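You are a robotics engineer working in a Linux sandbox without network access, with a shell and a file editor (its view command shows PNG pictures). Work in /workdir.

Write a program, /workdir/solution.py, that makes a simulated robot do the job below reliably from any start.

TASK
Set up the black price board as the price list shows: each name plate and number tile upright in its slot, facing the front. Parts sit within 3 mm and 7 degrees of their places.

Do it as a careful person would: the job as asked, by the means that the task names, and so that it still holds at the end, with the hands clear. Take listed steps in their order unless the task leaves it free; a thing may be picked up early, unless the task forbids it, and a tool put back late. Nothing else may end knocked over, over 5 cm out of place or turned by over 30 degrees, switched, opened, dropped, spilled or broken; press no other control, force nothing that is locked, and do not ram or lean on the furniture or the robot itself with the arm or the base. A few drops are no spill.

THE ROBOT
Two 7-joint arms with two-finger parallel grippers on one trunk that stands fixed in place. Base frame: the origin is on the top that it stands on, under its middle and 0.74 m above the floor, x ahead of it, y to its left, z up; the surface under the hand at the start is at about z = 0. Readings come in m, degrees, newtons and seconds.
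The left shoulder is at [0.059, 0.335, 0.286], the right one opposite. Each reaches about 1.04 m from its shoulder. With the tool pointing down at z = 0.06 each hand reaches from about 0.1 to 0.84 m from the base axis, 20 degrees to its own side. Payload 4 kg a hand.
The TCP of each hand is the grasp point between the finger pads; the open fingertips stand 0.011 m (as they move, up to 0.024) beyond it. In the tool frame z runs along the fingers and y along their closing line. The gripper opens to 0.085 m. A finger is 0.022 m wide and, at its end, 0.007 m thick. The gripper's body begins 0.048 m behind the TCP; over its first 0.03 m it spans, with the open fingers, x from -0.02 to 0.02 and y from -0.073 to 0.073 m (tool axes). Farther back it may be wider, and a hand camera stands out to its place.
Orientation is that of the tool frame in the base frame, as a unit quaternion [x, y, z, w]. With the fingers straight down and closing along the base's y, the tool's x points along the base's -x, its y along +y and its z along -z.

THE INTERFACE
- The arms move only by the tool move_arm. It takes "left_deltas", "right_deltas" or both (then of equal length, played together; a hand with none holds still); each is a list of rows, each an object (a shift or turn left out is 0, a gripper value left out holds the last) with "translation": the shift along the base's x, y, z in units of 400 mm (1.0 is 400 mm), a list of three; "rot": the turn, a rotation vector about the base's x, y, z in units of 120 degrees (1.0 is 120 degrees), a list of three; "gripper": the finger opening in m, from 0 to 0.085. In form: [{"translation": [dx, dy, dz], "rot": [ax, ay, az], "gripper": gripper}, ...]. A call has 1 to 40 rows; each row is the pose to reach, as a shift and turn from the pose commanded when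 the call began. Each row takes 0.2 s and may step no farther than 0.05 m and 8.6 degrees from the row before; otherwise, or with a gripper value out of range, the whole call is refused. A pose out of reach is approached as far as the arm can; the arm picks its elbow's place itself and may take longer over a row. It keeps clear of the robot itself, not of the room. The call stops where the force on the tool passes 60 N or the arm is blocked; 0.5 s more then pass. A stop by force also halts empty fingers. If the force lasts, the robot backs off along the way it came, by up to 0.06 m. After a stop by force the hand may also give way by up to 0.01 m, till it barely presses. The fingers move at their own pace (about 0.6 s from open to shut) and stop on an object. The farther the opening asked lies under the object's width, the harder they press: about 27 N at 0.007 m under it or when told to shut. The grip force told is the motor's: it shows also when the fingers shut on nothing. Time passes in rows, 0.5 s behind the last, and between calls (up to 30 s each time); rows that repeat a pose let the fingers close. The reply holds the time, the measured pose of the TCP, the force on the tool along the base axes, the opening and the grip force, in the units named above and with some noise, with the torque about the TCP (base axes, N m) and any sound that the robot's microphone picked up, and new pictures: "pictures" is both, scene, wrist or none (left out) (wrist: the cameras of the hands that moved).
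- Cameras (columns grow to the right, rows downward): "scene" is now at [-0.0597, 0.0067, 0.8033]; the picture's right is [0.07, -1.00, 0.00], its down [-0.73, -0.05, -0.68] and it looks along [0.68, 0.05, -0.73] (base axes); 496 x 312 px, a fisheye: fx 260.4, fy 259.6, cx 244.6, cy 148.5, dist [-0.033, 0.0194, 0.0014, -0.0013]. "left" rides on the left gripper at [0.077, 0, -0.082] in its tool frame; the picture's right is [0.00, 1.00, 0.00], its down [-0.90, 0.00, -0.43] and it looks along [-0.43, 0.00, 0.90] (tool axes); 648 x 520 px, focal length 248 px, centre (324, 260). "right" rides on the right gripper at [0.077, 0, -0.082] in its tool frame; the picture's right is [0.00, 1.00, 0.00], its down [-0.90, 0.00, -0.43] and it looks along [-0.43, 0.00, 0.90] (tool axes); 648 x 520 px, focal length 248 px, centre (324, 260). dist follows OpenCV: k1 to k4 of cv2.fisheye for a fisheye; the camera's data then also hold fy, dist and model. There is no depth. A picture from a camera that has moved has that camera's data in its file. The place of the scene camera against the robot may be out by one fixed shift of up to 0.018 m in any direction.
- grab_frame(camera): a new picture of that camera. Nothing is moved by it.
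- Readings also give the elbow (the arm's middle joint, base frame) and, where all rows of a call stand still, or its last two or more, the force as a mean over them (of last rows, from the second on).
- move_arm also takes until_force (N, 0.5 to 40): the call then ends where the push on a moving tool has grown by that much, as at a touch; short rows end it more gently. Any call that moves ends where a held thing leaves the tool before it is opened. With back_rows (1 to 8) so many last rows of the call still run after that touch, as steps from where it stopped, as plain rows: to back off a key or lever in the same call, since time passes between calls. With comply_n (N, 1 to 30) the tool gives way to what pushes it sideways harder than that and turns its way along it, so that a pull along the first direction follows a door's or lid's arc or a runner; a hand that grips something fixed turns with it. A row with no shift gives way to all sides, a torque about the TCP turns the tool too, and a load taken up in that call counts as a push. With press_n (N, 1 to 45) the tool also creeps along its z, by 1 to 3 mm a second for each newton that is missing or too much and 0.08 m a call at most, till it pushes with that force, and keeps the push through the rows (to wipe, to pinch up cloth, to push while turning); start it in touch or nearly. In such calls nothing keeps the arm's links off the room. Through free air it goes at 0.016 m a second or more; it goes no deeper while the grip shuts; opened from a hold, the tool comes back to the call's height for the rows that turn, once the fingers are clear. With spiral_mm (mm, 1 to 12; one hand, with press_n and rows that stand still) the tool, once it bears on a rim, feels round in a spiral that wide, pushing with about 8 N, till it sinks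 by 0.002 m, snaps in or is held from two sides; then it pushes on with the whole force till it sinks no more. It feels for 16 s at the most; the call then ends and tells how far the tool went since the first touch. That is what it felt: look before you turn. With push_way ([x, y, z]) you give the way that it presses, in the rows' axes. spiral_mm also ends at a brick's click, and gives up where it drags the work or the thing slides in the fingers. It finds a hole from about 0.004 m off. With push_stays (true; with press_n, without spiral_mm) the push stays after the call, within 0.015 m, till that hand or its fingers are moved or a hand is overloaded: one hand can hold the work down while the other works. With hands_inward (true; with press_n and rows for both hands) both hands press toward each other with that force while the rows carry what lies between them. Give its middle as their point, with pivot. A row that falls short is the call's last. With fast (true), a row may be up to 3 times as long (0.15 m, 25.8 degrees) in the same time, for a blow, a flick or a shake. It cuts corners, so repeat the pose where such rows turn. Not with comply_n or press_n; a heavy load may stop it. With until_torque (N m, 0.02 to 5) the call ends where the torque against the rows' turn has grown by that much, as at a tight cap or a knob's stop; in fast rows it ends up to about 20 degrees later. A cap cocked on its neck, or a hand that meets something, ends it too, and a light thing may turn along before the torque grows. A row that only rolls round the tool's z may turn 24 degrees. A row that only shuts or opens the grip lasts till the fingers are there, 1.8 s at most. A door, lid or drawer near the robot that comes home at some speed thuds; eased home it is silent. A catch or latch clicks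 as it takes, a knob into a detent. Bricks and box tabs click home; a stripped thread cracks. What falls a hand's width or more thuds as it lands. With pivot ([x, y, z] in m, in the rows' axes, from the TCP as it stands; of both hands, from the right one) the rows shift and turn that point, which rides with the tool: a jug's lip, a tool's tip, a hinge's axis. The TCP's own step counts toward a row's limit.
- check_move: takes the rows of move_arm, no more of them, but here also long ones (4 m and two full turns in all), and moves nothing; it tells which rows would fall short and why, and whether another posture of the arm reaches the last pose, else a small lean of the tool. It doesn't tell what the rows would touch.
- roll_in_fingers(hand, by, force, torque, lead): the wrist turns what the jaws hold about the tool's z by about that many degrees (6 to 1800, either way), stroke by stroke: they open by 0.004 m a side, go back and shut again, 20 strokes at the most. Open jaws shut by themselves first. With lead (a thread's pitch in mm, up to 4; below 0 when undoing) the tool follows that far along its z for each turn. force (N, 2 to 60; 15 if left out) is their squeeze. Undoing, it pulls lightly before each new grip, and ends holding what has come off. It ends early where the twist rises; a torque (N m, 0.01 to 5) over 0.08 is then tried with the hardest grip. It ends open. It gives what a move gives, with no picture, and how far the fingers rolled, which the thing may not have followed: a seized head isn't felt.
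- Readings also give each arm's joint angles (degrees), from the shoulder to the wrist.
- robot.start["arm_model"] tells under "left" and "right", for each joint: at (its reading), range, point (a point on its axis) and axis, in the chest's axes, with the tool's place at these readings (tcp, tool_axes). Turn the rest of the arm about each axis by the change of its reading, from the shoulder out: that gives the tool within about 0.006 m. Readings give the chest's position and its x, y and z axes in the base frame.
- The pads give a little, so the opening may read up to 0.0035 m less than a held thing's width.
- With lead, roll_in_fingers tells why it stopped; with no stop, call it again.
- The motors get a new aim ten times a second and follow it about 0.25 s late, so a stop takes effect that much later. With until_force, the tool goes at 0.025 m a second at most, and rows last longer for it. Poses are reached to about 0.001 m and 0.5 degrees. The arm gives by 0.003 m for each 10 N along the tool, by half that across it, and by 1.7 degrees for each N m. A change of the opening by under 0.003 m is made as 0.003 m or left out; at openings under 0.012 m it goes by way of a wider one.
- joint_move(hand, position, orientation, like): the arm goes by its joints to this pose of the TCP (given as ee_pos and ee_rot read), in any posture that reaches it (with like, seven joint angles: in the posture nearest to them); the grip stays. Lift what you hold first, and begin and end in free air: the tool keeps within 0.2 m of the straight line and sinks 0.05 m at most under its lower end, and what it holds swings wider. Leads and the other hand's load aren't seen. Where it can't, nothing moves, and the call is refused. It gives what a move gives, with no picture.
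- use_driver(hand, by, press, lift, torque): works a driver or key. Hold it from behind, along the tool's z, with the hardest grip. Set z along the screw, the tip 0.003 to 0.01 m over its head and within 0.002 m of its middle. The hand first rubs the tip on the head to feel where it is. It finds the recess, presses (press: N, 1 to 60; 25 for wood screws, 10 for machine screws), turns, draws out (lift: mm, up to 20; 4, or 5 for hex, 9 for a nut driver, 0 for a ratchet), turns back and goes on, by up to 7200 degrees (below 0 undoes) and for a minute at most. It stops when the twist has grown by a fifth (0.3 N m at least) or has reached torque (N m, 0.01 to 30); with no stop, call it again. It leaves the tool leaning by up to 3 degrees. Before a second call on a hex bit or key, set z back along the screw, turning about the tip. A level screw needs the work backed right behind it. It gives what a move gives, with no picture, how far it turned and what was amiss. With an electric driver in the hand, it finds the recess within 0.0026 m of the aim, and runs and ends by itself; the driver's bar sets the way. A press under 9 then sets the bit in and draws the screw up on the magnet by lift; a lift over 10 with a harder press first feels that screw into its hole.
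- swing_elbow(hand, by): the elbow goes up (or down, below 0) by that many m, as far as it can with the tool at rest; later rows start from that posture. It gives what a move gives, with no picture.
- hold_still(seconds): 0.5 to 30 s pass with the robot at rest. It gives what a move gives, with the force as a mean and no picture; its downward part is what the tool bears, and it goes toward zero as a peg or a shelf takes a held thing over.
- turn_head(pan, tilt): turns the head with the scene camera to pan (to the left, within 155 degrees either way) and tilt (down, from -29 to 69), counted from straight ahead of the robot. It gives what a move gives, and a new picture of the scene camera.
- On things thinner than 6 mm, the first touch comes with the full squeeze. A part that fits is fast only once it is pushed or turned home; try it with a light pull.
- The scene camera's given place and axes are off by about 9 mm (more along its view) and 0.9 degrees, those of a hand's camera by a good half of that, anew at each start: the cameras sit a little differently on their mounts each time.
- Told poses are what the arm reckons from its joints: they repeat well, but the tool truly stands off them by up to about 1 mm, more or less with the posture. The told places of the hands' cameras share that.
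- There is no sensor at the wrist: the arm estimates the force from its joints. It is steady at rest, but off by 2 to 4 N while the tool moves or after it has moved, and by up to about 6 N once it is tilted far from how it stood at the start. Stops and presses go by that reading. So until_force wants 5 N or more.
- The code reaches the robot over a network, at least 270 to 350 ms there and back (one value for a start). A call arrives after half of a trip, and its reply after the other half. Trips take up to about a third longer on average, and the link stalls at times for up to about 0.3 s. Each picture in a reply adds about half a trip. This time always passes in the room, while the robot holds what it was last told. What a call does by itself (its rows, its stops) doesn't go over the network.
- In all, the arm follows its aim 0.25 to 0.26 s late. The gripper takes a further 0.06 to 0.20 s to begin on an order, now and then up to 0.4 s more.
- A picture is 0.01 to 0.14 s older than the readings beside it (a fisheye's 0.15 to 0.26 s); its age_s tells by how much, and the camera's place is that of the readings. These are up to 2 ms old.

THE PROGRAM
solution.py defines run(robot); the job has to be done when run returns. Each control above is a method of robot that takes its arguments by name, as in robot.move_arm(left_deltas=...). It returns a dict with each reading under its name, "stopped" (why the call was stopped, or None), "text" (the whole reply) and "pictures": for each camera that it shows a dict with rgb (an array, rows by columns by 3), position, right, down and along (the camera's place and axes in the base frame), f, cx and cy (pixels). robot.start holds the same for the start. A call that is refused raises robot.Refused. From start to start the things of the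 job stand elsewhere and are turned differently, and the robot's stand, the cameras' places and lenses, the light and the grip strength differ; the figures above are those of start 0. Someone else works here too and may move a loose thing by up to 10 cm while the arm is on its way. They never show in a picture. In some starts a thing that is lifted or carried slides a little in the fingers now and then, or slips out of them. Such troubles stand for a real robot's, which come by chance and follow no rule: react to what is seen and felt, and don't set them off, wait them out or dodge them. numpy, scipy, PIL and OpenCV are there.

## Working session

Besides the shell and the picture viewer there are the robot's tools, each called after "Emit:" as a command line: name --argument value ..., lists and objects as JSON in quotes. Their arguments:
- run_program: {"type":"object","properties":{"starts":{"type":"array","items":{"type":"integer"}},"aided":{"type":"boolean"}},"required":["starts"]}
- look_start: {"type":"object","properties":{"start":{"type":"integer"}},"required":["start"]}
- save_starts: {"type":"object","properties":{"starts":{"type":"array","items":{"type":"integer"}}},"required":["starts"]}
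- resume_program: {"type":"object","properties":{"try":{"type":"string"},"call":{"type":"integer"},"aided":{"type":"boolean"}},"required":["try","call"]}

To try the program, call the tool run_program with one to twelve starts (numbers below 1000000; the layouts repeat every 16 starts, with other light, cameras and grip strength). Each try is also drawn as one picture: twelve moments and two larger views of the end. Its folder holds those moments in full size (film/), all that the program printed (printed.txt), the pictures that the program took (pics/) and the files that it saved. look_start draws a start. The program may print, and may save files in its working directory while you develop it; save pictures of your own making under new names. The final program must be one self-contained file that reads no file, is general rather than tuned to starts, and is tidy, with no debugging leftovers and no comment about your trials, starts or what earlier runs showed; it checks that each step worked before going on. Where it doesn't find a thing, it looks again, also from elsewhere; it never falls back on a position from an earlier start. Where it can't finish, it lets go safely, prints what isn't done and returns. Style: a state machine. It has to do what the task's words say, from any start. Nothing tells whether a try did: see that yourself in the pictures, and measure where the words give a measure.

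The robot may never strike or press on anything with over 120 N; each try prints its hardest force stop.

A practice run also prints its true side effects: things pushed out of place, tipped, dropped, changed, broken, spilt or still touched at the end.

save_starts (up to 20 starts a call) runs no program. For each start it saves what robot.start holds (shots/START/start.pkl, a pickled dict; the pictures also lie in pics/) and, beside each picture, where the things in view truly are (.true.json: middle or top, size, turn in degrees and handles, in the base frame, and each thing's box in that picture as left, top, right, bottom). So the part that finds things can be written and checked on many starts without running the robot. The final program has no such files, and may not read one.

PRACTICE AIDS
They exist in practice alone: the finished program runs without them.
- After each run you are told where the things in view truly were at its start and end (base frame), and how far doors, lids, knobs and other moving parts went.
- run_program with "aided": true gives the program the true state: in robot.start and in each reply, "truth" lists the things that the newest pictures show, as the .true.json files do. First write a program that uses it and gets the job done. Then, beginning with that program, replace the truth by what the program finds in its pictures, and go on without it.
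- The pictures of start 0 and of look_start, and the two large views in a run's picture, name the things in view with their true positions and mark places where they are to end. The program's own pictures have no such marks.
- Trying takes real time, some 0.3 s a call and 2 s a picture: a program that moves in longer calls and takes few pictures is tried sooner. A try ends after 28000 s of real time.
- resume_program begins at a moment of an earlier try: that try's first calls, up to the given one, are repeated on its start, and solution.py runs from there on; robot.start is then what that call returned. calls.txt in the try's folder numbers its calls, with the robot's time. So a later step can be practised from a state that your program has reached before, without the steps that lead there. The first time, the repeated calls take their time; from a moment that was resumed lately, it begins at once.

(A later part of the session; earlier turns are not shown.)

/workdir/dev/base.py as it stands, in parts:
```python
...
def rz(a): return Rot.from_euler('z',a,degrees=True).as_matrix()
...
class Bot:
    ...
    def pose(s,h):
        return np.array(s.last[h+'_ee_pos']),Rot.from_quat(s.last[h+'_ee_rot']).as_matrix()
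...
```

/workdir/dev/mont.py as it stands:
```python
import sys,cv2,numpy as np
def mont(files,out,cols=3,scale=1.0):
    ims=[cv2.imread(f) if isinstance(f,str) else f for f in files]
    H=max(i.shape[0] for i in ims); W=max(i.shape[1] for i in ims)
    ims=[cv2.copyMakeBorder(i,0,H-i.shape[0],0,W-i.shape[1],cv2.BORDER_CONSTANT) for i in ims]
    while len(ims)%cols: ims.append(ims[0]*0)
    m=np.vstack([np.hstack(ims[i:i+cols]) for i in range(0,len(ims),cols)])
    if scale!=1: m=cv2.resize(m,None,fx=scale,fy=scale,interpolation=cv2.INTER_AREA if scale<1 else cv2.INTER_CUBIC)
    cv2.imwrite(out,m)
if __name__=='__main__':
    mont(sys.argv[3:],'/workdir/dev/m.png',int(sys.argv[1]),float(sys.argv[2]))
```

```bash
cd /workdir; cut -c1-420 runs/004_start0/printed.txt | sed 's/F \[.*\] w [0-9.]* [0-9.]*//' | head -43 | awk '{print NR-1, substr($0,1,330)}' | tr -s ' '; python3 dev/mont.py 6 .5 $(ls runs/004_start0/pics/*_{left,right}.png | grep -v 000_ | sort | awk 'NR%2==1 || NR>38' | head -24)
```

```text
0 right [ 0.3 -0.55 0.4 ] err [ 0.6 0.6 -0.2] [ 0.1 -0.06 -0.26] [-16.9, 0.9, 26.4, 88.7, -0.5, 90.5, 163.2] t 3.8
1 left [0.36 0.2 0.4 ] err [-0.1 0.1 0.1] [0.11 0.34 0.23] [-11.4, 3.5, -36.9, 86.6, 2.0, 90.8, 154.4] t 5.7
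2 left [ 0.3795 -0.071 0.2647] err [-0.4 -0.3 0.2] [0.11 0.34 0.11] [29.8, 35.1, -39.2, 73.3, 21.5, 79.1, 112.0] t 8.7
3 left [ 0.3184 -0.071 0.2365] err [-0.3 -0.5 0. ] [ 0. -0.04 0. ] [45.5, 25.2, -33.7, 96.3, 37.8, 62.8, 85.9] t 10.6
4 left [ 0.3752 -0.0428 0.2152] err [ 0.2 -0.6 0.3] [-0.15 0.06 0.13] [31.8, 31.9, -28.7, 84.9, 15.8, 67.2, 71.9] t 13.4
5 left [0.3493 0.0533 0.1856] err [-0.1 0.2 0.2] [-0.25 -0.07 -0.08] [28.9, 21.7, -19.5, 105.4, 8.6, 54.1, 41.0] t 16.0
6 left [ 0.3493 -0.1067 0.1856] err [-0.3 -0.2 -0.3] [-0.25 -0.07 -0.08] [45.4, 36.3, -18.8, 80.6, 12.1, 64.9, 27.3] t 18.1
7 left [0.3519 0.0229 0.1916] err [-0.2 -0.1 0.3] [-0.23 -0.36 0.02] [7.9, 20.2, -33.4, 113.6, -8.7, 37.5, 60.9] t 20.4
8 left [ 0.3452 -0.1046 0.2166] err [ 0.2 0.1 -0.1] [-0.33 -0.13 -0.1 ] [62.5, 49.6, -2.9, 51.6, 13.9, 100.6, 28.2] t 23.0
9 left [ 0.3188 -0.0428 0.2152] err [-0.3 0.1 0.4] [-0.19 -0.17 -0.03] [57.0, 24.3, 2.7, 93.1, -1.3, 62.5, -9.0] t 25.8
10 left [ 0.3071 -0.071 0.2152] err [0.1 0.6 0.1] [-0.11 -0.11 -0.23] [66.2, 26.4, 12.0, 89.9, -5.9, 64.1, -52.7] t 28.4
11 left [ 0.3188 -0.0992 0.2152] err [ 0.2 -0.3 0.4] [ 0.11 0.04 -0.23] [73.3, 31.3, 23.5, 83.4, -12.8, 68.1, -92.8] t 30.9
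12 left [ 0.3447 -0.0353 0.1856] err [-0.1 0.2 0.1] [-0.07 0.25 -0.24] [74.1, 29.8, 33.7, 94.7, -18.6, 61.2, -121.7] t 33.5
13 left [ 0.3447 -0.1953 0.1856] err [-0.4 0.1 -0.2] [ 0. 0.16 -0.24] [75.3, 46.6, 30.7, 62.6, -22.7, 76.3, -134.2] t 35.8
14 left [ 0.3145 -0.071 0.2647] err [ 0.3 0.1 -0.1] [-0.11 -0.23 0. ] [66.1, 24.5, 13.2, 83.4, -5.6, 72.6, -52.4] t 39.3
15 left [0.2498 0.3098 0.2452] err [-0.4 -0. -0.3] [-0.01 -0.26 -0.15] [46.0, -16.1, 30.3, 130.2, 9.0, 63.9, 37.5] t 42.7
16 left [0.2713 0.332 0.1918] err [-0. 0.1 -0.1] [ 0.19 -0.16 -0.15] [41.2, 9.2, 57.5, 127.0, -12.9, 63.1, 82.4] t 45.0
17 left [0.2787 0.3197 0.2156] err [ 0.1 -0.2 0.1] [ 0.09 0.07 -0.14] [52.0, -9.1, 43.9, 131.2, 7.6, 55.7, 87.4] t 47.5
18 left [0.3061 0.2979 0.2353] err [ 0.2 -0.5 0.2] [ 0.06 -0.22 -0.2 ] [60.3, -6.6, 48.8, 125.0, 5.9, 59.4, 133.6] t 50.1
19 left [0.2708 0.2759 0.2408] err [ 0.2 0.1 -0.2] [-0.1 0.03 -0.15] [55.7, -15.3, 16.8, 133.8, 21.9, 57.7, 97.5] t 52.2
20 left [0.2475 0.3136 0.2156] err [-0.3 -0.1 -0.1] [-0.1 0.06 0.1 ] [33.0, -11.8, 23.4, 134.5, 5.4, 56.4, 44.9] t 55.9
21 left [0.2334 0.2525 0.2156] err [ 0.4 -0.3 0.1] [-0.08 -0.14 0.16] [21.5, -9.6, -1.8, 133.6, -0.4, 56.0, -55.2] t 59.7
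22 left [0.3 0.5 0.4] err [-0.5 0.5 0.1] [-0.01 0.16 -0.18] [51.8, -17.0, 66.4, 93.5, 15.6, 93.4, 94.8] t 63.5
23 right [ 0.36 -0.3 0.4 ] err [ 0.6 -0.2 0.2] [ 0.34 0.11 -0.11] [6.9, -1.7, 1.7, 91.1, -0.2, 90.6, 174.8] t 67.0
24 right [ 0.4319 -0.387 0.265 ] err [-0. -0.1 -0.1] [-0.11 0.11 -0.11] [115.3, -45.7, 81.2, 102.6, 45.1, 87.6, 139.5] t 73.3
25 right [ 0.376 -0.387 0.2489] err [-0.2 -0.3 -0.3] [-0.07 0.08 -0.25] [90.2, -44.8, 58.2, 129.6, 53.5, 68.0, 126.8] t 75.2
26 right [ 0.4243 -0.4163 0.2353] err [0.1 0.1 0.1] [ 0.02 -0.26 -0.03] [109.6, -38.6, 91.9, 106.8, 40.1, 75.5, 106.1] t 78.0
27 right [ 0.395 -0.4314 0.2156] err [-0.1 -0.4 0.5] [-0.16 -0. 0.16] [105.0, -28.3, 102.2, 112.9, 31.1, 64.2, 74.2] t 80.5
28 right [ 0.3668 -0.4152 0.2452] err [-0.2 -0.1 -0.1] [ 0.04 -0.11 0.03] [98.0, -12.8, 105.7, 114.5, 13.9, 62.5, 46.6] t 83.2
29 right [ 0.3551 -0.387 0.2452] err [-0.1 0.2 0.1] [-0.11 -0.11 -0.23] [102.9, -4.7, 113.2, 117.0, 5.0, 61.1, 7.7] t 85.8
30 right [ 0.395 -0.3426 0.2156] err [ 0.6 0.2 -0.2] [-0.16 0.16 0.08] [134.1, -13.5, 131.6, 114.7, 12.2, 57.0, -98.4] t 89.5
31 right [ 0.3625 -0.387 0.2947] err [ 0.1 -0.3 0.3] [-0.23 -0.11 -0.34] [104.2, 0.3, 118.6, 109.1, -0.2, 70.9, 14.2] t 93.3
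32 right [ 0.3145 -0.071 0.2647] err [-0.3 0. -0.4] [-0.23 -0.11 -0.34] [103.2, 21.7, 78.2, 105.0, -22.2, 71.7, -18.9] t 96.5
33 right [ 0.3493 -0.0267 0.1856] err [-0.1 -0.4 -0.5] [ 0.09 0.24 -0.16] [95.2, 49.7, 88.9, 104.1, -50.8, 80.3, -88.2] t 100.2
34 right [ 0.3056 -0.071 0.2053] err [ 0.1 -0.1 -0.1] [ 0.11 0. -0.11] [100.1, 25.8, 74.3, 113.0, -28.2, 62.5, -13.6] t 104.0
35 right [ 0.3447 -0.0353 0.1856] err [ 0.2 -0.7 -0.1] [-0.08 0.08 -0.24] [77.6, 25.4, 44.7, 105.2, -20.9, 58.0, 62.3] t 107.7
36 right [ 0.3447 -0.1953 0.1856] err [ 0.1 -0.4 0. ] [-0.08 0.08 -0.24] [67.5, 13.3, 51.0, 121.3, -13.3, 51.1, 78.0] t 109.9
37 right [ 0.3488 -0.0374 0.2166] err [-0.4 -0.5 -0.4] [-0.01 -0.07 -0.31] [81.6, 39.2, 46.7, 83.7, -8.8, 84.7, 51.0] t 112.3
38 right [ 0.3752 -0.0992 0.2152] err [0.1 0.2 0.7] [ 0.02 -0.26 -0.03] [61.7, 18.0, 33.2, 105.5, -11.2, 59.5, 110.9] t 115.1
39 right [ 0.3795 -0.071 0.2647] err [ 0.2 -0.3 0.1] [0.11 0. 0. ] [55.2, 16.6, 21.7, 95.8, -6.6, 68.8, 148.1] t 117.7
40 right [ 0.3184 -0.071 0.2365] err [ 0.2 -0.3 -0.5] [ 0.29 -0.04 -0.3 ] [86.3, 5.3, 29.7, 119.6, 19.5, 46.1, 110.4] t 119.8
41 right [ 0.36 -0.1 0.3 ] err [ 0.2 -0.2 0. ] [-0.11 -0.02 -0.03] [89.2, -2.9, 26.5, 121.7, 42.4, 51.6, 93.1] t 121.8
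42 {'stopped': None, 'text': 'right hand would fall short: row 1, 2 (row 1: joint 4 at its end (1 is at the shoulder); short by 0.257 m and 0.0 degrees; no clear posture reaches the last pose from here)', 'right hand would fall short': 'row 1, 2 (row 1: joint 4 at its end (1 is at the shoulder); short by 0.257 m and 0.0 degrees; no
```

View /workdir/dev/m.png

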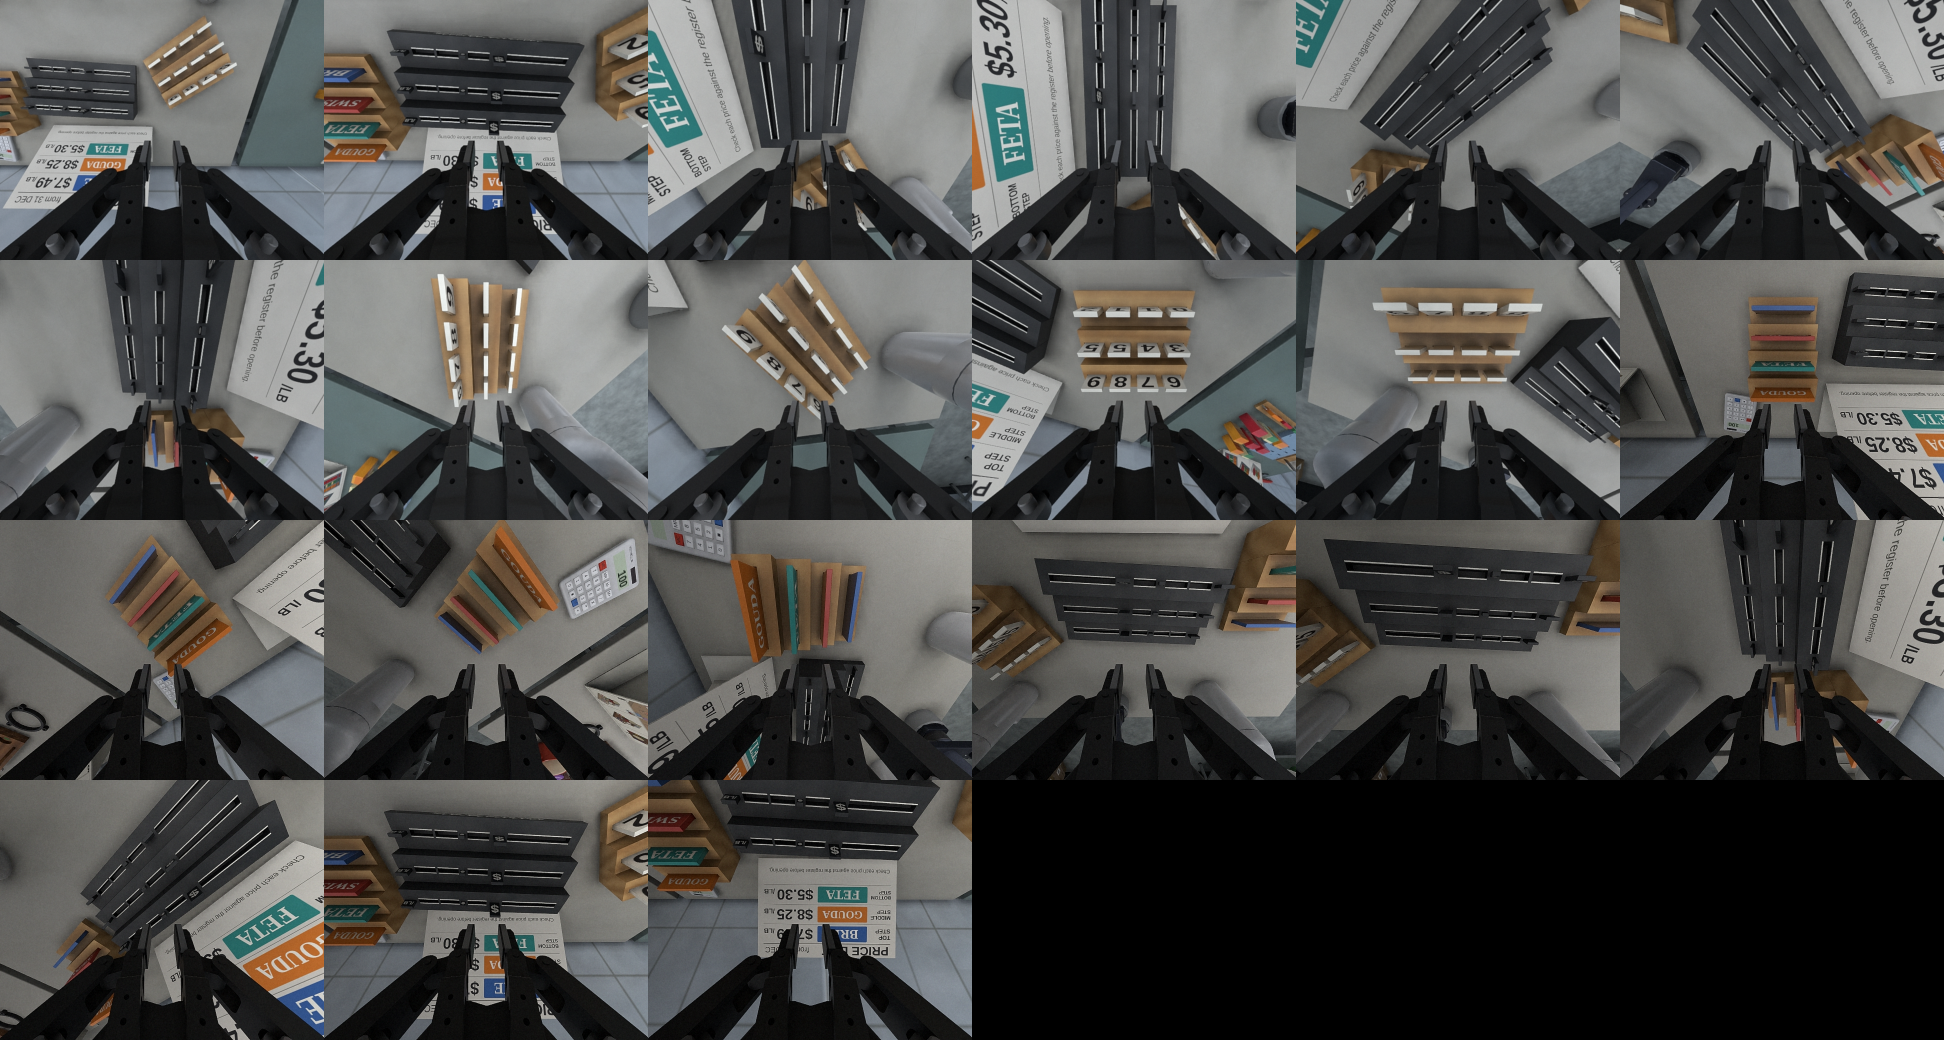

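```bash
cd /workdir; cat > dev/geo.py <<'E'
import pickle,numpy as np,cv2,sys
sys.path.insert(0,'/workdir/dev')
from base import *
from mont import mont
from scipy.optimize import least_squares
from scipy.ndimage import gaussian_filter1d,map_coordinates
MASK=np.ones((520,648),np.uint8)
cv2.fillPoly(MASK,[np.array([(278,274),(370,274),(392,315),(445,328),(648,490),(648,520),(0,520),(0,490),(203,328),(256,315)])],0)
MASK[:4]=0;MASK[-4:]=0;MASK[:,:4]=0;MASK[:,-4:]=0
class Shot:
    def __init__(s,rep,h):
        p=rep['pictures'][h]; s.h=h; s.rgb=p['rgb']; s.g=p['rgb'].astype(np.float32).mean(2)
        s.p=np.array(p['position']); s.R=Rot.from_matrix(np.array([p['right'],p['down'],p['along']]).T).as_matrix()
        s.tp=np.array(rep[h+'_ee_pos']); s.tR=Rot.from_quat(rep[h+'_ee_rot']).as_matrix()
    def cam(s,c):
        return s.p+s.R@c[:3], s.R@Rot.from_rotvec(c[3:6]).as_matrix()
    def proj(s,P,c):
        p,R=s.cam(c); d=(P-p)@R; u=d[...,:2]/d[...,2:]
        r2=(u**2).sum(-1,keepdims=True)
        return u*(1+c[7]*r2)*248*(1+c[6])+[324+c[8]*100,260+c[9]*100]
def hidden(eye,P,boxes):
    d=eye-P; d=np.where(abs(d)<1e-9,1e-9,d); out=np.zeros(len(P),bool)
    for lo,hi in boxes:
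        a=(np.array(lo)+2e-4-P)/d; b=(np.array(hi)-2e-4-P)/d
        t0=np.minimum(a,b).max(1); t1=np.maximum(a,b).min(1)
        out|=(t1>np.maximum(t0,0))
    return out
def place(pose,X): return X@rz(np.degrees(pose[2])).T+[pose[0],pose[1],pose[3]]
def measure(s,c,pose,F,boxes,reach,img=None,thr=6):
    X,T,D,kind=F; img=s.g if img is None else img
    eye=(s.cam(c)[0]-[pose[0],pose[1],pose[3]])@rz(np.degrees(pose[2]))
    u=s.proj(place(pose,X),c); t=s.proj(place(pose,X+T*1e-3),c)-u; d=s.proj(place(pose,X+D*1e-3),c)-u
    t/=np.linalg.norm(t,axis=1,keepdims=True); n=np.stack([-t[:,1],t[:,0]],1); n*=np.sign((n*d).sum(1))[:,None]
    e=kind==2; n[e]=d[e]/np.linalg.norm(d[e],axis=1,keepdims=True)
    ui=np.round(u).astype(int); ok=(ui[:,0]>=0)&(ui[:,0]<648)&(ui[:,1]>=0)&(ui[:,1]<520)
    ok[ok]=MASK[ui[ok,1],ui[ok,0]]>0
    ok&=~(hidden(eye,X,boxes)|hidden(eye,X+D*.002+[0,0,1e-4],boxes)&(kind!=1)|hidden(eye,X-D*.002+[0,0,1e-4],boxes)&(kind!=1))
    i=np.nonzero(ok)[0]
    if not len(i): return i,u[i],n[i]
    k=np.arange(-reach-3,reach+3.01,.25)
    prof=0
    for o in(-1,0,1):
        q=u[i,None]+n[i,None]*k[None,:,None]+(t[i]*o*np.where(kind[i]==2,.4,1)[:,None])[:,None]
        prof=prof+map_coordinates(img,[q[...,1],q[...,0]],order=1,mode='nearest')/3
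    r=np.where((kind[i]==0)[:,None],-gaussian_filter1d(prof,4.5,axis=1,order=2)*16,gaussian_filter1d(prof,3.5,axis=1,order=1)*4)
    w=r*np.exp(-.5*(k/reach)**2); w[:,:12]=-1e9; w[:,-12:]=-1e9
    pk=np.zeros_like(r,bool); pk[:,1:-1]=(r[:,1:-1]>=r[:,2:])&(r[:,1:-1]>r[:,:-2]); w[~pk]=-1e9
    j=w.argmax(1).clip(1,len(k)-2); a=np.arange(len(i))
    good=w[a,j]>thr*.5
    off=k[j]+.25*.5*(r[a,j-1]-r[a,j+1])/np.minimum(r[a,j-1]-2*r[a,j]+r[a,j+1],-1e-9)
    return i[good],(u[i]+n[i]*off[:,None])[good],n[i][good]
def seg(L,a,b,D,kind,n):
    a=np.array(a,float);b=np.array(b,float);T=(b-a)/np.linalg.norm(b-a)
    for k in range(n): L.append((a+(b-a)*(k+.5)/n,T,D,kind))
def pack(L): return [np.array([l[k] for l in L]) for k in range(4)]
G0=dict(x0=-.087,x1=.021,x2=.080,x3=.126,l0=.122,l1=.042,s=.006,dy=.058,dz=.030,xl=-.174,xr=.178,yf=-.087,yb=.087,yo=0.)
def board(g):
    L=[];B=[]
    for r in range(3):
        y=(r-1)*g['dy']+g['yo']; z=.024+r*g['dz']
        for x,l,n in[(g['x0'],g['l0'],12),(g['x1'],g['l1'],4),(g['x2'],g['l1'],4),(g['x3'],g['l1'],4)]:
            for s in(-1,1):
                yy=y+s*g['s']
                seg(L,(x-l/2+.003,yy,z),(x+l/2-.003,yy,z),(0,1,0),0,n)
                for e in(-1,1): L.append(((x+e*l/2,yy,z),(0,1,0),(-e,0,0),2))
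        seg(L,(g['xl'],y-.026,z),(g['xl'],y+.026,z),(-1,0,0),1,4)
        seg(L,(g['xr'],y-.026,z),(g['xr'],y+.026,z),(1,0,0),1,4)
        B+=[((-.165,y-.029,0),(.165,y+.029,z)),((-.031,y-.003,z),(-.005,y+.003,z+.04)),((.045,y-.003,z),(.056,y+.003,z+.012)),((.15,y-.003,z),(.176,y+.003,z+.036))]
    seg(L,(-.16,g['yf'],.024),(.16,g['yf'],.024),(0,-1,0),1,12)
    seg(L,(-.16,g['yb'],.024+2*g['dz']),(.16,g['yb'],.024+2*g['dz']),(0,1,0),1,12)
    return pack(L),B
def load(run):
    L=pickle.load(open(f'/workdir/runs/{run}/log.pkl','rb'))
    return [Shot(l,h) for l in L for h in l['pictures'] if h!='scene']
def draw(s,c,pose,F,m=None):
    im=cv2.resize(s.rgb[...,::-1].copy(),None,fx=2,fy=2,interpolation=cv2.INTER_CUBIC)
    for u in s.proj(place(pose,F[0]),c): cv2.circle(im,tuple(((u*2+.5)*16).astype(int).clip(-9999,99999).tolist()),20,(0,0,255),-1,cv2.LINE_AA,4)
    if m is not None:
        for u in m[1]: cv2.circle(im,tuple(((u*2+.5)*16).astype(int).tolist()),20,(0,255,0),-1,cv2.LINE_AA,4)
    return im[:700]
if __name__=='__main__':
    S=load('004_start0')
    print(np.mean([s.tR.T@(s.p-s.tp) for s in S],0),np.mean([s.tR.T@s.R for s in S],0))
    F,B=board(G0); pose=np.array([.347,-.071,np.radians(-93),0])
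    mont([draw(S[i],np.zeros(10),pose,F) for i in(1,4,9,-3)],'/workdir/dev/m.png',2,.75)
E
python3 dev/geo.py
```

```text
[ 0.07694569 -0.00015104 -0.08170271] [[ 2.24975321e-03 -9.02819959e-01 -4.30009042e-01]
 [ 9.99995614e-01  1.91683463e-03  1.20814797e-03]
 [-2.66508187e-04 -4.30010378e-01  9.02820792e-01]]
```

View /workdir/dev/m.png

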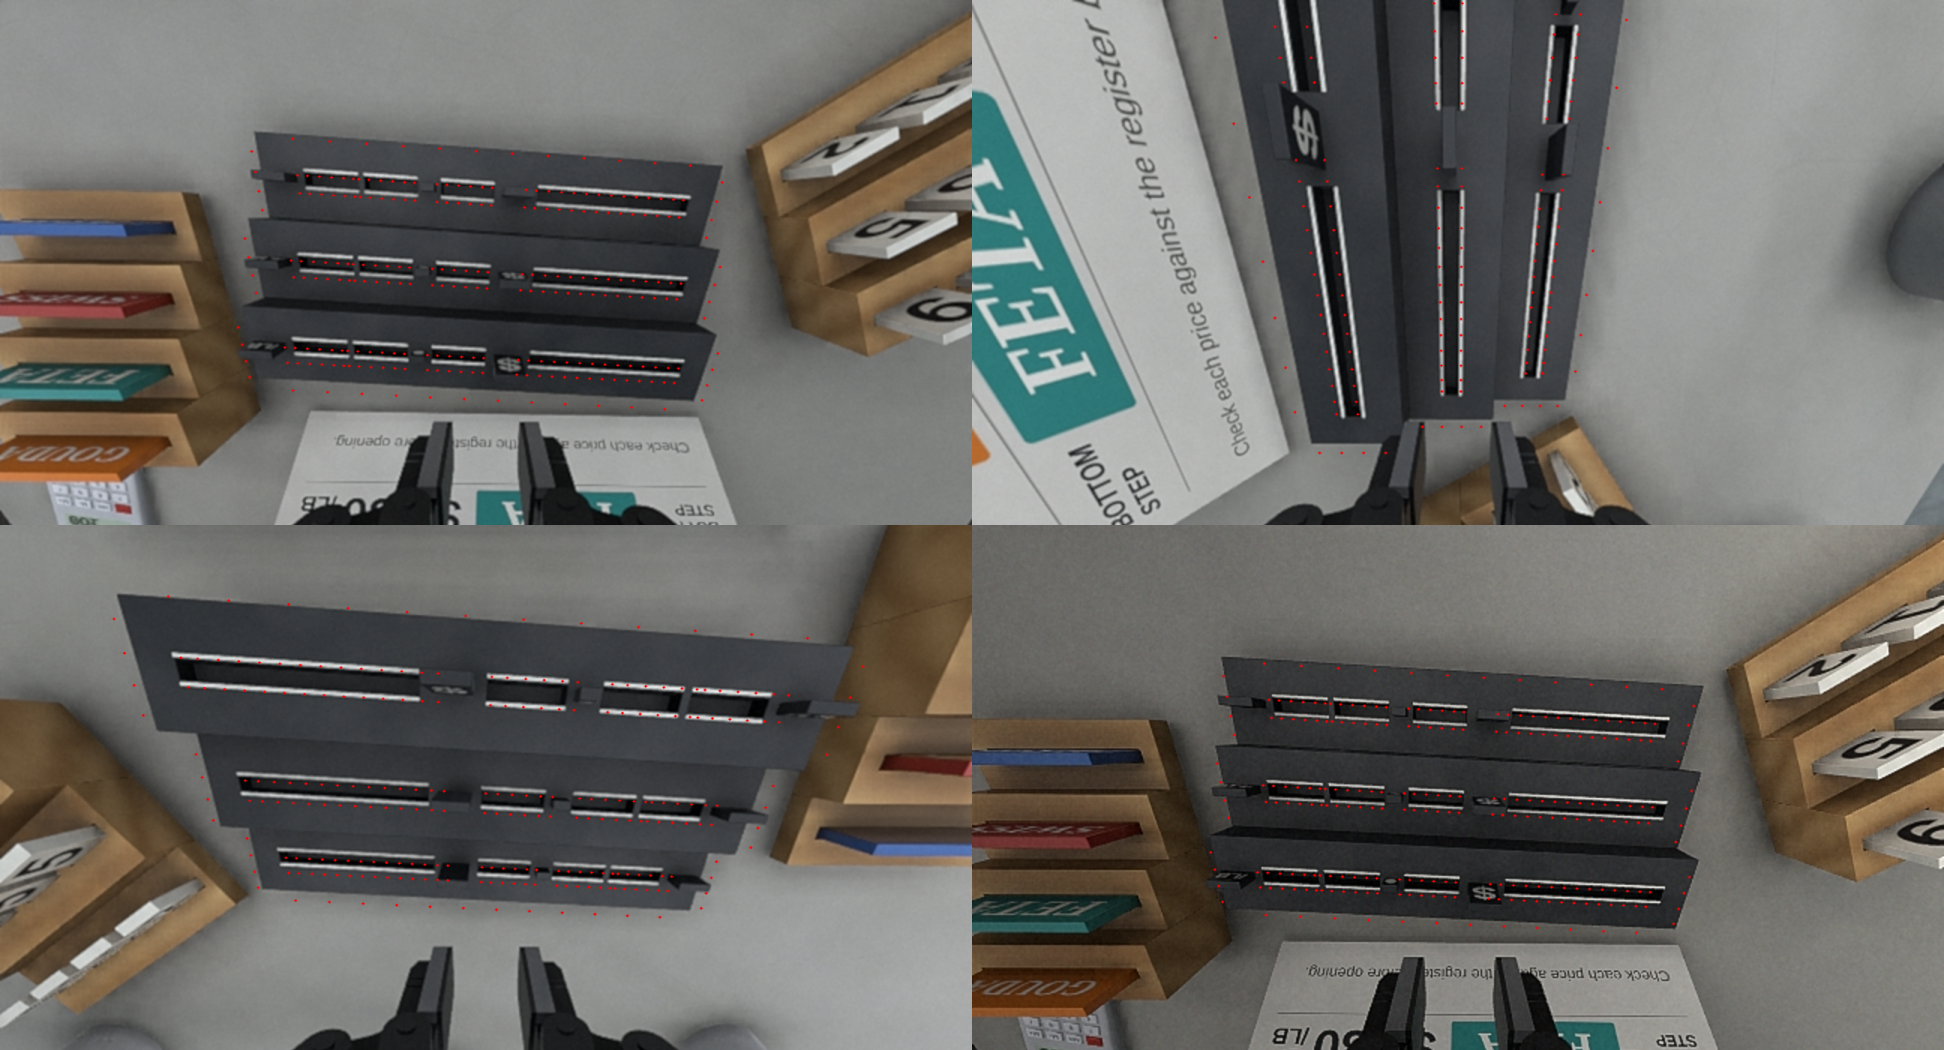

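```bash
cd /workdir; cat > dev/geo2.py <<'E'
from geo import *
def pairs(s,c,pose,g,reach):
    F,B=board(dict(g,s=0)); F=[f[F[3]==0] for f in F]; X=F[0]
    u=s.proj(place(pose,X),c); t=s.proj(place(pose,X+[1e-3,0,0]),c)-u; d=s.proj(place(pose,X+[0,g['s'],0]),c)-u
    t/=np.linalg.norm(t,axis=1,keepdims=True); n=np.stack([-t[:,1],t[:,0]],1); h=abs((n*d).sum(1))
    ui=np.round(u).astype(int); ok=(ui[:,0]>=0)&(ui[:,0]<648)&(ui[:,1]>=0)&(ui[:,1]<520); ok[ok]=MASK[ui[ok,1],ui[ok,0]]>0
    k=np.arange(-reach,reach+.01,.25); rs=[]
    for sg in(-1,1):
        q=u[:,None]+n[:,None]*(k[None]+sg*h[:,None])[...,None]
        rs.append(-gaussian_filter1d(map_coordinates(s.g,[q[...,1],q[...,0]],order=1,mode='nearest'),5,axis=1,order=2)*16)
    r=np.minimum(*rs); j=r.argmax(1); ok&=r.max(1)>6
    idx=np.nonzero(board(g)[0][3]==0)[0]
    return idx[ok],(u+n*k[j][:,None])[ok],n[ok]
def solve(S,C,pose,g,M,gk,ck,fs=.5,single=True,posez=True):
    def un(x):
        C2={h:C[h].copy() for h in C}
        for a,h in enumerate(C): C2[h][ck]=x[a*len(ck):(a+1)*len(ck)]
        o=len(C)*len(ck); return C2,x[o:o+4],dict(g,**dict(zip(gk,x[o+4:])))
    def res(x):
        C2,p,g2=un(x); X=place(p,board(g2 if single else dict(g2,s=0))[0][0])
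        return np.concatenate([((s.proj(X[i],C2[s.h])-q)*n).sum(1) for s,(i,q,n) in zip(S,M)]+[(p[:2]-[.347,-.071])*30])
    x=np.concatenate([C[h][ck] for h in C]+[pose,[g[k] for k in gk]])
    r=least_squares(res,x,loss='cauchy',f_scale=fs,x_scale=.001,max_nfev=15)
    print('n',len(r.fun),'mad',np.median(abs(r.fun))*1.48)
    return un(r.x)
if __name__=='__main__':
    np.set_printoptions(precision=4,suppress=True,linewidth=200)
    S=load('004_start0'); S=S[1:14]+S[30:39]
    C={h:np.zeros(10) for h in('left','right')}; pose=np.array([.347,-.071,np.radians(-93),0]); g=dict(G0)
    for reach in(12,8):
        M=[pairs(s,C[s.h],pose,g,reach) for s in S]
        C,pose,g=solve(S,C,pose,g,M,['dy'],list(range(7)),1.5,False)
    print(C,pose,g)
    for reach in(4,3,2,2):
        F,B=board(g); M=[measure(s,C[s.h],pose,F,B,reach) for s in S]
        C,pose,g=solve(S,C,pose,g,M,[k for k in g if k not in('yo','xl')],list(range(10)))
    print(C,pose,{k:round(v*1000,2) for k,v in g.items()})
    pickle.dump((C,pose,g),open('/workdir/dev/cal0.pkl','wb'))
    F,B=board(g)
    for s,(i,q,n) in zip(S,M):
        r=((s.proj(place(pose,F[0][i]),C[s.h])-q)*n).sum(1); print(s.h,len(i),[np.round(np.median(abs(r[F[3][i]==k]))*1.48,2) for k in range(3)])
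    mont([draw(S[i],C[S[i].h],pose,F,M[i]) for i in(0,3,8,-2)],'/workdir/dev/m.png',2,.75)
E
cd dev; time python3 geo2.py | sed 's/np.float64//g'
```

```text
n 2456 mad 0.2676582052578511
n 1594 mad 0.23601584231588674
{'left': array([-0.0016,  0.0035, -0.0086, -0.0142,  0.0091, -0.0019, -0.0074,  0.    ,  0.    ,  0.    ]), 'right': array([-0.0007,  0.0009, -0.003 , -0.0053,  0.002 , -0.0013,  0.0052,  0.    ,  0.    ,  0.    ])} [ 0.3417 -0.1592 -1.6215  0.0006] {'x0': -0.087, 'x1': 0.021, 'x2': 0.08, 'x3': 0.126, 'l0': 0.122, 'l1': 0.042, 's': 0.006, 'dy': (0.05810432277537229), 'dz': 0.03, 'xl': -0.174, 'xr': 0.178, 'yf': -0.087, 'yb': 0.087, 'yo': 0.0}
n 2232 mad 0.4811477741868444
n 2067 mad 0.43009316212674303
n 1888 mad 0.3775713875784588
n 1874 mad 0.37218688372726155
{'left': array([-0.0011,  0.0031, -0.0083, -0.0086,  0.004 , -0.0028, -0.0111,  0.0009, -0.0101, -0.0191]), 'right': array([-0.0001,  0.0016, -0.0086, -0.0156, -0.005 , -0.0036,  0.0235, -0.0039, -0.0166,  0.0321])} [ 0.3419 -0.159  -1.6223 -0.0001] {'x0': (-87.78), 'x1': (22.13), 'x2': (82.25), 'x3': (123.44), 'l0': (122.35), 'l1': (44.89), 's': (6.08), 'dy': (58.54), 'dz': (29.93), 'xl': -174.0, 'xr': (184.81), 'yf': (-87.53), 'yb': (87.39), 'yo': 0.0}
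left 102 [(0.23), (0.21), (1.1)]
left 104 [(0.47), (1.56), (0.62)]
left 84 [(0.12), (0.17), (0.35)]
left 45 [(0.08), (0.22), (0.41)]
left 75 [(0.27), (0.19), (0.23)]
left 89 [(0.42), (0.13), (1.33)]
left 83 [(0.13), (0.39), (0.19)]
left 81 [(0.16), (0.12), (2.07)]
left 102 [(0.31), (0.39), (1.42)]
left 84 [(0.27), (0.25), (1.09)]
left 44 [(0.5), (0.35), (0.03)]
left 74 [(0.21), (0.47), (1.42)]
left 106 [(0.24), (0.47), (0.82)]
right 109 [(1.55), (0.75), (0.98)]
right 71 [(2.17), (1.72), (0.66)]
right 104 [(0.73), (0.64), (1.33)]
right 42 [(0.38), (0.35), (2.49)]
right 80 [(0.49), (0.42), (1.77)]
right 89 [(0.46), (0.25), (0.67)]
right 92 [(0.64), (0.43), (1.0)]
right 104 [(0.94), (0.67), (0.54)]
right 108 [(0.4), (1.23), (0.85)]
real	0m5.118s
user	0m8.081s
sys	0m0.252s
```

```bash
cd /workdir/dev; sed -i 's/\[.347,-.071\])\*30\]/[.347,-.071])*3000]/' geo2.py; sed -i 's/for reach in(4,3,2,2)/for reach in(5,4,3,3,2,2)/' geo2.py; time python3 geo2.py | sed 's/np.float64//g'
```

```text
n 2456 mad 0.27268814914478706
n 1512 mad 0.28010974797489674
{'left': array([-0.0011,  0.0036, -0.0088, -0.0123,  0.0087, -0.0049, -0.0016,  0.    ,  0.    ,  0.    ]), 'right': array([-0.0017,  0.0003, -0.0025, -0.0064,  0.0032,  0.0061,  0.0067,  0.    ,  0.    ,  0.    ])} [ 0.3575  0.1464 -1.6222  0.0005] {'x0': -0.087, 'x1': 0.021, 'x2': 0.08, 'x3': 0.126, 'l0': 0.122, 'l1': 0.042, 's': 0.006, 'dy': (0.05791478012329841), 'dz': 0.03, 'xl': -0.174, 'xr': 0.178, 'yf': -0.087, 'yb': 0.087, 'yo': 0.0}
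n 1425 mad 0.3160966462192753
n 1325 mad 0.327159775504952
n 1248 mad 0.29627418355328206
n 1243 mad 0.3014851006267329
n 1178 mad 0.27212643838409833
n 1177 mad 0.27216161516712534
{'left': array([-0.0007,  0.0031, -0.0082, -0.0154,  0.0052, -0.0056, -0.0057, -0.0048, -0.0037,  0.0007]), 'right': array([ 0.0002,  0.0007, -0.003 , -0.0076, -0.0057,  0.0058,  0.0057,  0.0021, -0.0055,  0.006 ])} [ 0.3582  0.1539 -1.624   0.0006] {'x0': (-81.46), 'x1': (27.38), 'x2': (87.15), 'x3': (133.81), 'l0': (124.3), 'l1': (41.12), 's': (6.05), 'dy': (58.02), 'dz': (29.87), 'xl': -174.0, 'xr': (179.92), 'yf': (-86.81), 'yb': (86.62), 'yo': 0.0}
left 84 [(0.21), (0.14), (0.25)]
left 67 [(0.2), (1.35), (0.49)]
left 52 [(0.15), (0.24), (0.17)]
left 70 [(0.17), (0.3), (0.27)]
left 1 [(nan), (0.09), (nan)]
left 26 [(0.56), (0.2), (1.19)]
left 44 [(0.14), (0.29), (0.6)]
left 53 [(0.09), (0.12), (0.14)]
left 81 [(0.14), (0.55), (0.61)]
left 52 [(0.08), (0.34), (0.29)]
left 72 [(0.31), (0.65), (0.84)]
left 1 [(2.54), (nan), (nan)]
left 82 [(0.13), (0.15), (0.36)]
right 81 [(0.43), (0.24), (0.67)]
right 21 [(1.04), (0.82), (1.66)]
right 68 [(0.11), (0.39), (0.2)]
right 74 [(0.75), (0.45), (0.66)]
right 0 [(nan), (nan), (nan)]
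right 37 [(0.46), (0.79), (0.4)]
right 61 [(0.2), (0.19), (0.21)]
right 85 [(0.49), (0.48), (0.36)]
right 63 [(0.23), (0.47), (1.0)]
numpy/_core/fromnumeric.py:3860: RuntimeWarning: Mean of empty slice.
  return _methods._mean(a, axis=axis, dtype=dtype,
numpy/_core/_methods.py:144: RuntimeWarning: invalid value encountered in scalar divide
  ret = ret.dtype.type(ret / rcount)

real	0m6.124s
user	0m10.596s
sys	0m0.167s
```

```bash
cd /workdir/dev; python3 - <<'E'
s=open('geo2.py').read()
s=s.replace("+[(p[:2]-[.347,-.071])*3000])",")")
s=s.replace("""    r=least_squares(res,x,loss='cauchy',f_scale=fs,x_scale=.001,max_nfev=15)
    print('n',len(r.fun),'mad',np.median(abs(r.fun))*1.48)
    return un(r.x)""","""    sig=np.concatenate([np.array([.005]*3+[.01]*3+[.01,.01,.02,.02])[ck] for h in C]+[[.0005,.0005,.01,.005],[.01]*len(gk)])
    x0=x.copy(); o=len(C)*len(ck); x0[:o]=0; x0[o:o+4]=[.347,-.071,np.radians(-93),0]
    for it in range(8):
        r=res(x); J=np.stack([(res(x+1e-6*e)-r)/1e-6 for e in np.eye(len(x))],1)
        w=1/(1+(r/(fs*(4 if it<2 else 1)))**2)
        H=J.T@(J*w[:,None])+np.diag(1/sig**2)
        x=x-np.linalg.solve(H,J.T@(w*r)+(x-x0)/sig**2)
    print('n',len(r),'mad',np.median(abs(r))*1.48)
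    return un(x)""")
open('geo2.py','w').write(s)
E
time python3 geo2.py 2>&1| sed 's/np.float64//g'
```

```text
n 2454 mad 0.4916165257193632
n 2482 mad 0.5043258249007757
{'left': array([-0.001 ,  0.004 , -0.0066, -0.0117,  0.008 , -0.0029, -0.0133,  0.    ,  0.    ,  0.    ]), 'right': array([-0.0009,  0.0007, -0.0055, -0.0058,  0.0022,  0.0026,  0.0173,  0.    ,  0.    ,  0.    ])} [ 0.3462 -0.071  -1.6218  0.0002] {'x0': -0.087, 'x1': 0.021, 'x2': 0.08, 'x3': 0.126, 'l0': 0.122, 'l1': 0.042, 's': 0.006, 'dy': (0.05806770535260816), 'dz': 0.03, 'xl': -0.174, 'xr': 0.178, 'yf': -0.087, 'yb': 0.087, 'yo': 0.0}
n 3804 mad 0.32490813951764813
n 3812 mad 0.3229579875292015
n 3819 mad 0.31984195623849465
n 3819 mad 0.32133867661131366
n 3767 mad 0.29746516382382693
n 3749 mad 0.2935783009910234
{'left': array([-0.0007,  0.0028, -0.0074, -0.0095,  0.0036, -0.0044, -0.0056,  0.0014, -0.0074, -0.0131]), 'right': array([ 0.0011, -0.0018, -0.0037, -0.0126, -0.007 , -0.0008,  0.0124,  0.0016, -0.009 , -0.0044])} [ 0.3466 -0.0683 -1.6219  0.0002] {'x0': (-83.9), 'x1': (20.97), 'x2': (80.85), 'x3': (126.72), 'l0': (118.94), 'l1': (41.66), 's': (6.03), 'dy': (57.92), 'dz': (29.8), 'xl': -174.0, 'xr': (180.11), 'yf': (-86.67), 'yb': (86.39), 'yo': 0.0}
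left 221 [(0.16), (0.31), (0.26)]
left 210 [(0.3), (0.33), (0.17)]
left 180 [(0.12), (0.07), (0.14)]
left 116 [(0.11), (0.25), (0.5)]
left 133 [(0.2), (0.31), (0.21)]
left 167 [(0.5), (0.57), (0.22)]
left 173 [(0.09), (0.26), (0.2)]
left 196 [(0.05), (0.17), (0.13)]
left 218 [(0.24), (0.5), (0.44)]
left 183 [(0.15), (0.31), (0.16)]
left 114 [(0.38), (0.47), (0.29)]
left 126 [(0.1), (0.38), (0.61)]
left 216 [(0.2), (0.39), (0.22)]
right 203 [(2.28), (1.63), (0.76)]
right 75 [(2.72), (2.39), (0.08)]
right 216 [(1.2), (0.48), (0.52)]
right 108 [(0.38), (0.59), (0.41)]
right 125 [(0.16), (0.25), (0.37)]
right 164 [(0.17), (0.18), (1.1)]
right 182 [(0.56), (0.44), (0.69)]
right 219 [(0.65), (0.5), (0.81)]
right 204 [(0.31), (0.6), (1.72)]
real	0m5.583s
user	0m8.:00s
sys	0m0.156s
```

```bash
cd /workdir/dev; cat > geo3.py <<'E'
from geo import *
from geo2 import pairs
np.set_printoptions(precision=2,suppress=True,linewidth=200)
S=load('004_start0'); S=S[1:14]+S[30:39]
C,pose,g=pickle.load(open('cal0.pkl','rb'))
def gn(res,x,x0,sig,fs,n=6):
    for it in range(n):
        r=res(x); J=np.stack([(res(x+1e-6*e)-r)/1e-6 for e in np.eye(len(x))],1)
        w=1/(1+(r/(fs*(4 if it<2 else 1)))**2)
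        H=J.T@(J*w[:,None])+np.diag(1/sig**2)
        x=x-np.linalg.solve(H,J.T@(w*r)+(x-x0)/sig**2)
    return x,r
V=[np.r_[C[s.h][:6],0,0,0,0] for s in S]; M=[None]*len(S)
def views(first):
  for a,s in enumerate(S):
    c=V[a]
    for st,reach in ([(0,8)] if first else [])+[(1,3),(1,2)]:
        F,B=board(g if st else dict(g,s=0)); X=place(pose,F[0])
        i,q,n=M[a]=measure(s,c,pose,F,B,reach) if st else pairs(s,c,pose,g,reach)
        x,r=gn(lambda x:((s.proj(X[i],np.r_[x,c[6:]])-q)*n).sum(1),c[:6],C[s.h][:6],np.array([.005]*3+[.02]*3) if st else np.array([.001]*3+[.003]*3),.3)
        c=V[a]=np.r_[x,c[6:]]
views(True)
gk=[k for k in g if k not in('yo','xl','dy')]; g['dy']=.058
for rep in range(2):
    def un(x): return [np.r_[x[6*a:6*a+6],x[6*len(S):][:8].reshape(2,4)[int(s.h=='right')]] for a,s in enumerate(S)],dict(g,**dict(zip(gk,x[6*len(S)+8:])))
    def res(x):
        V2,g2=un(x); X=place(pose,board(g2)[0][0])
        return np.concatenate([((s.proj(X[i],c)-q)*n).sum(1) for s,c,(i,q,n) in zip(S,V2,M)])
    x=np.concatenate([v[:6] for v in V]+[V[0][6:],V[-1][6:],[g[k] for k in gk]])
    x,r=gn(res,x,x.copy(),np.full(len(x),.03),.2,4); V,g=un(x); print(np.median(abs(r))*1.48,V[0][6:]*100,V[-1][6:]*100,{k:round(float(v)*1000,2) for k,v in g.items()})
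    if rep==0: views(False)
F,B=board(g)
for s,c,(i,q,n) in zip(S,V,M):
    r=((s.proj(place(pose,F[0][i]),c)-q)*n).sum(1); print(s.h,len(i),np.array([np.median(abs(r[F[3][i]==k]))*1.48 for k in range(3)]),c[:3]*1000,np.degrees(c[3:6]))
E
time python3 geo3.py
```

```text
0.07413238022483495 [-0.01 -0.   -0.43  0.03] [ 0.12  0.04 -0.54 -0.17] {'x0': -83.99, 'x1': 21.47, 'x2': 81.48, 'x3': 127.48, 'l0': 118.72, 'l1': 41.7, 's': 6.05, 'dy': 58.0, 'dz': 30.03, 'xl': -174.0, 'xr': 180.97, 'yf': -86.76, 'yb': 86.62, 'yo': 0.0}
0.07518253081305952 [-0.01  0.   -0.46  0.03] [ 0.14  0.05 -0.57 -0.18] {'x0': -84.02, 'x1': 21.62, 'x2': 81.67, 'x3': 127.7, 'l0': 118.67, 'l1': 41.72, 's': 6.06, 'dy': 58.0, 'dz': 30.13, 'xl': -174.0, 'xr': 181.23, 'yf': -86.77, 'yb': 86.65, 'yo': 0.0}
left 224 [0.07 0.12 0.2 ] [ -1.5    2.42 -10.31] [-0.93  0.29 -0.24]
left 212 [0.08 0.24 0.16] [ -1.37   2.04 -11.01] [-1.09  0.27 -0.26]
left 183 [0.03 0.16 0.15] [ -0.51   2.29 -10.38] [-0.92  0.14 -0.28]
left 116 [0.06 0.05 0.07] [  0.31   3.05 -10.22] [-0.76  0.05 -0.35]
left 134 [0.07 0.19 0.23] [ -0.21   2.37 -10.16] [-0.84  0.18 -0.29]
left 172 [0.06 0.12 0.11] [  0.54   3.1  -10.43] [-0.7   0.06 -0.27]
left 173 [0.08 0.17 0.14] [  0.12   2.96 -10.68] [-0.87  0.12 -0.43]
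left 198 [0.04 0.05 0.13] [  0.25   3.51 -10.22] [-0.7   0.16 -0.32]
left 218 [0.09 0.14 0.12] [-0.24  4.19 -9.86] [-0.65  0.23 -0.27]
left 186 [0.04 0.14 0.13] [-0.65  4.22 -9.57] [-0.68  0.3  -0.2 ]
left 120 [0.08 0.13 0.25] [-1.52  4.12 -9.69] [-0.75  0.4  -0.21]
left 126 [0.07 0.11 0.12] [-1.52  4.27 -9.77] [-0.69  0.45 -0.17]
left 219 [0.08 0.18 0.17] [ 0.02  3.96 -9.81] [-0.7   0.24 -0.24]
right 222 [0.05 0.17 0.16] [ 0.33  0.4  -1.8 ] [-0.14 -0.15  0.03]
right 138 [0.08 0.06 0.3 ] [-0.48 -0.08 -2.07] [-0.28 -0.4  -0.07]
right 216 [0.05 0.19 0.24] [ 0.48  0.63 -1.67] [-0.11 -0.13  0.05]
right 96 [0.07 0.04 0.14] [-0.03 -1.84 -2.77] [-0.24 -0.02  0.11]
right 125 [0.07 0.09 0.17] [-0.41  1.07 -1.61] [-0.29  0.03  0.14]
right 162 [0.05 0.07 0.11] [-0.07  0.35 -1.47] [-0.37 -0.1   0.14]
right 181 [0.04 0.12 0.09] [-0.7   1.27 -1.3 ] [-0.41 -0.09  0.03]
right 221 [0.05 0.18 0.12] [-0.86  0.99 -1.6 ] [-0.42 -0.2   0.02]
right 210 [0.05 0.16 0.14] [-1.12  0.28 -1.89] [-0.51 -0.22 -0.04]
real	0m3.574s
user	0m4.448s
sys	0m0.106s
```

```bash
cd /workdir/dev; cat >> geo3.py <<'E'
def rect(s,c,z,y,xr=(-.185,.185),h=.016,res=.0002):
    X,Y=np.meshgrid(np.arange(*xr,res),np.arange(y+h,y-h,-res))
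    uv=s.proj(place(pose,np.stack([X+.0036,Y,X*0+z],-1)),c).astype(np.float32)
    im=cv2.remap(s.rgb[...,::-1],uv[...,0],uv[...,1],cv2.INTER_CUBIC)
    return (255*(im/255.)**.6).astype(np.uint8)
out=[rect(S[a],V[a],.024+.03*r,(r-1)*.058) for a,r in[(2,1),(3,1),(4,1),(10,1),(11,1),(8,2),(0,0),(1,0)]]
im=np.vstack(out)
for x in range(-18,19):
    px=int((x*.01+.185)/.0002); cv2.putText(im,str(x*10),(px-12,12),0,.38,(0,255,255))
    for k in range(8): cv2.line(im,(px,14+160*k),(px,40+160*k),(0,255,255))
cv2.imwrite('m.png',im)
E
python3 geo3.py >/dev/null
```

```text
(no output)
```

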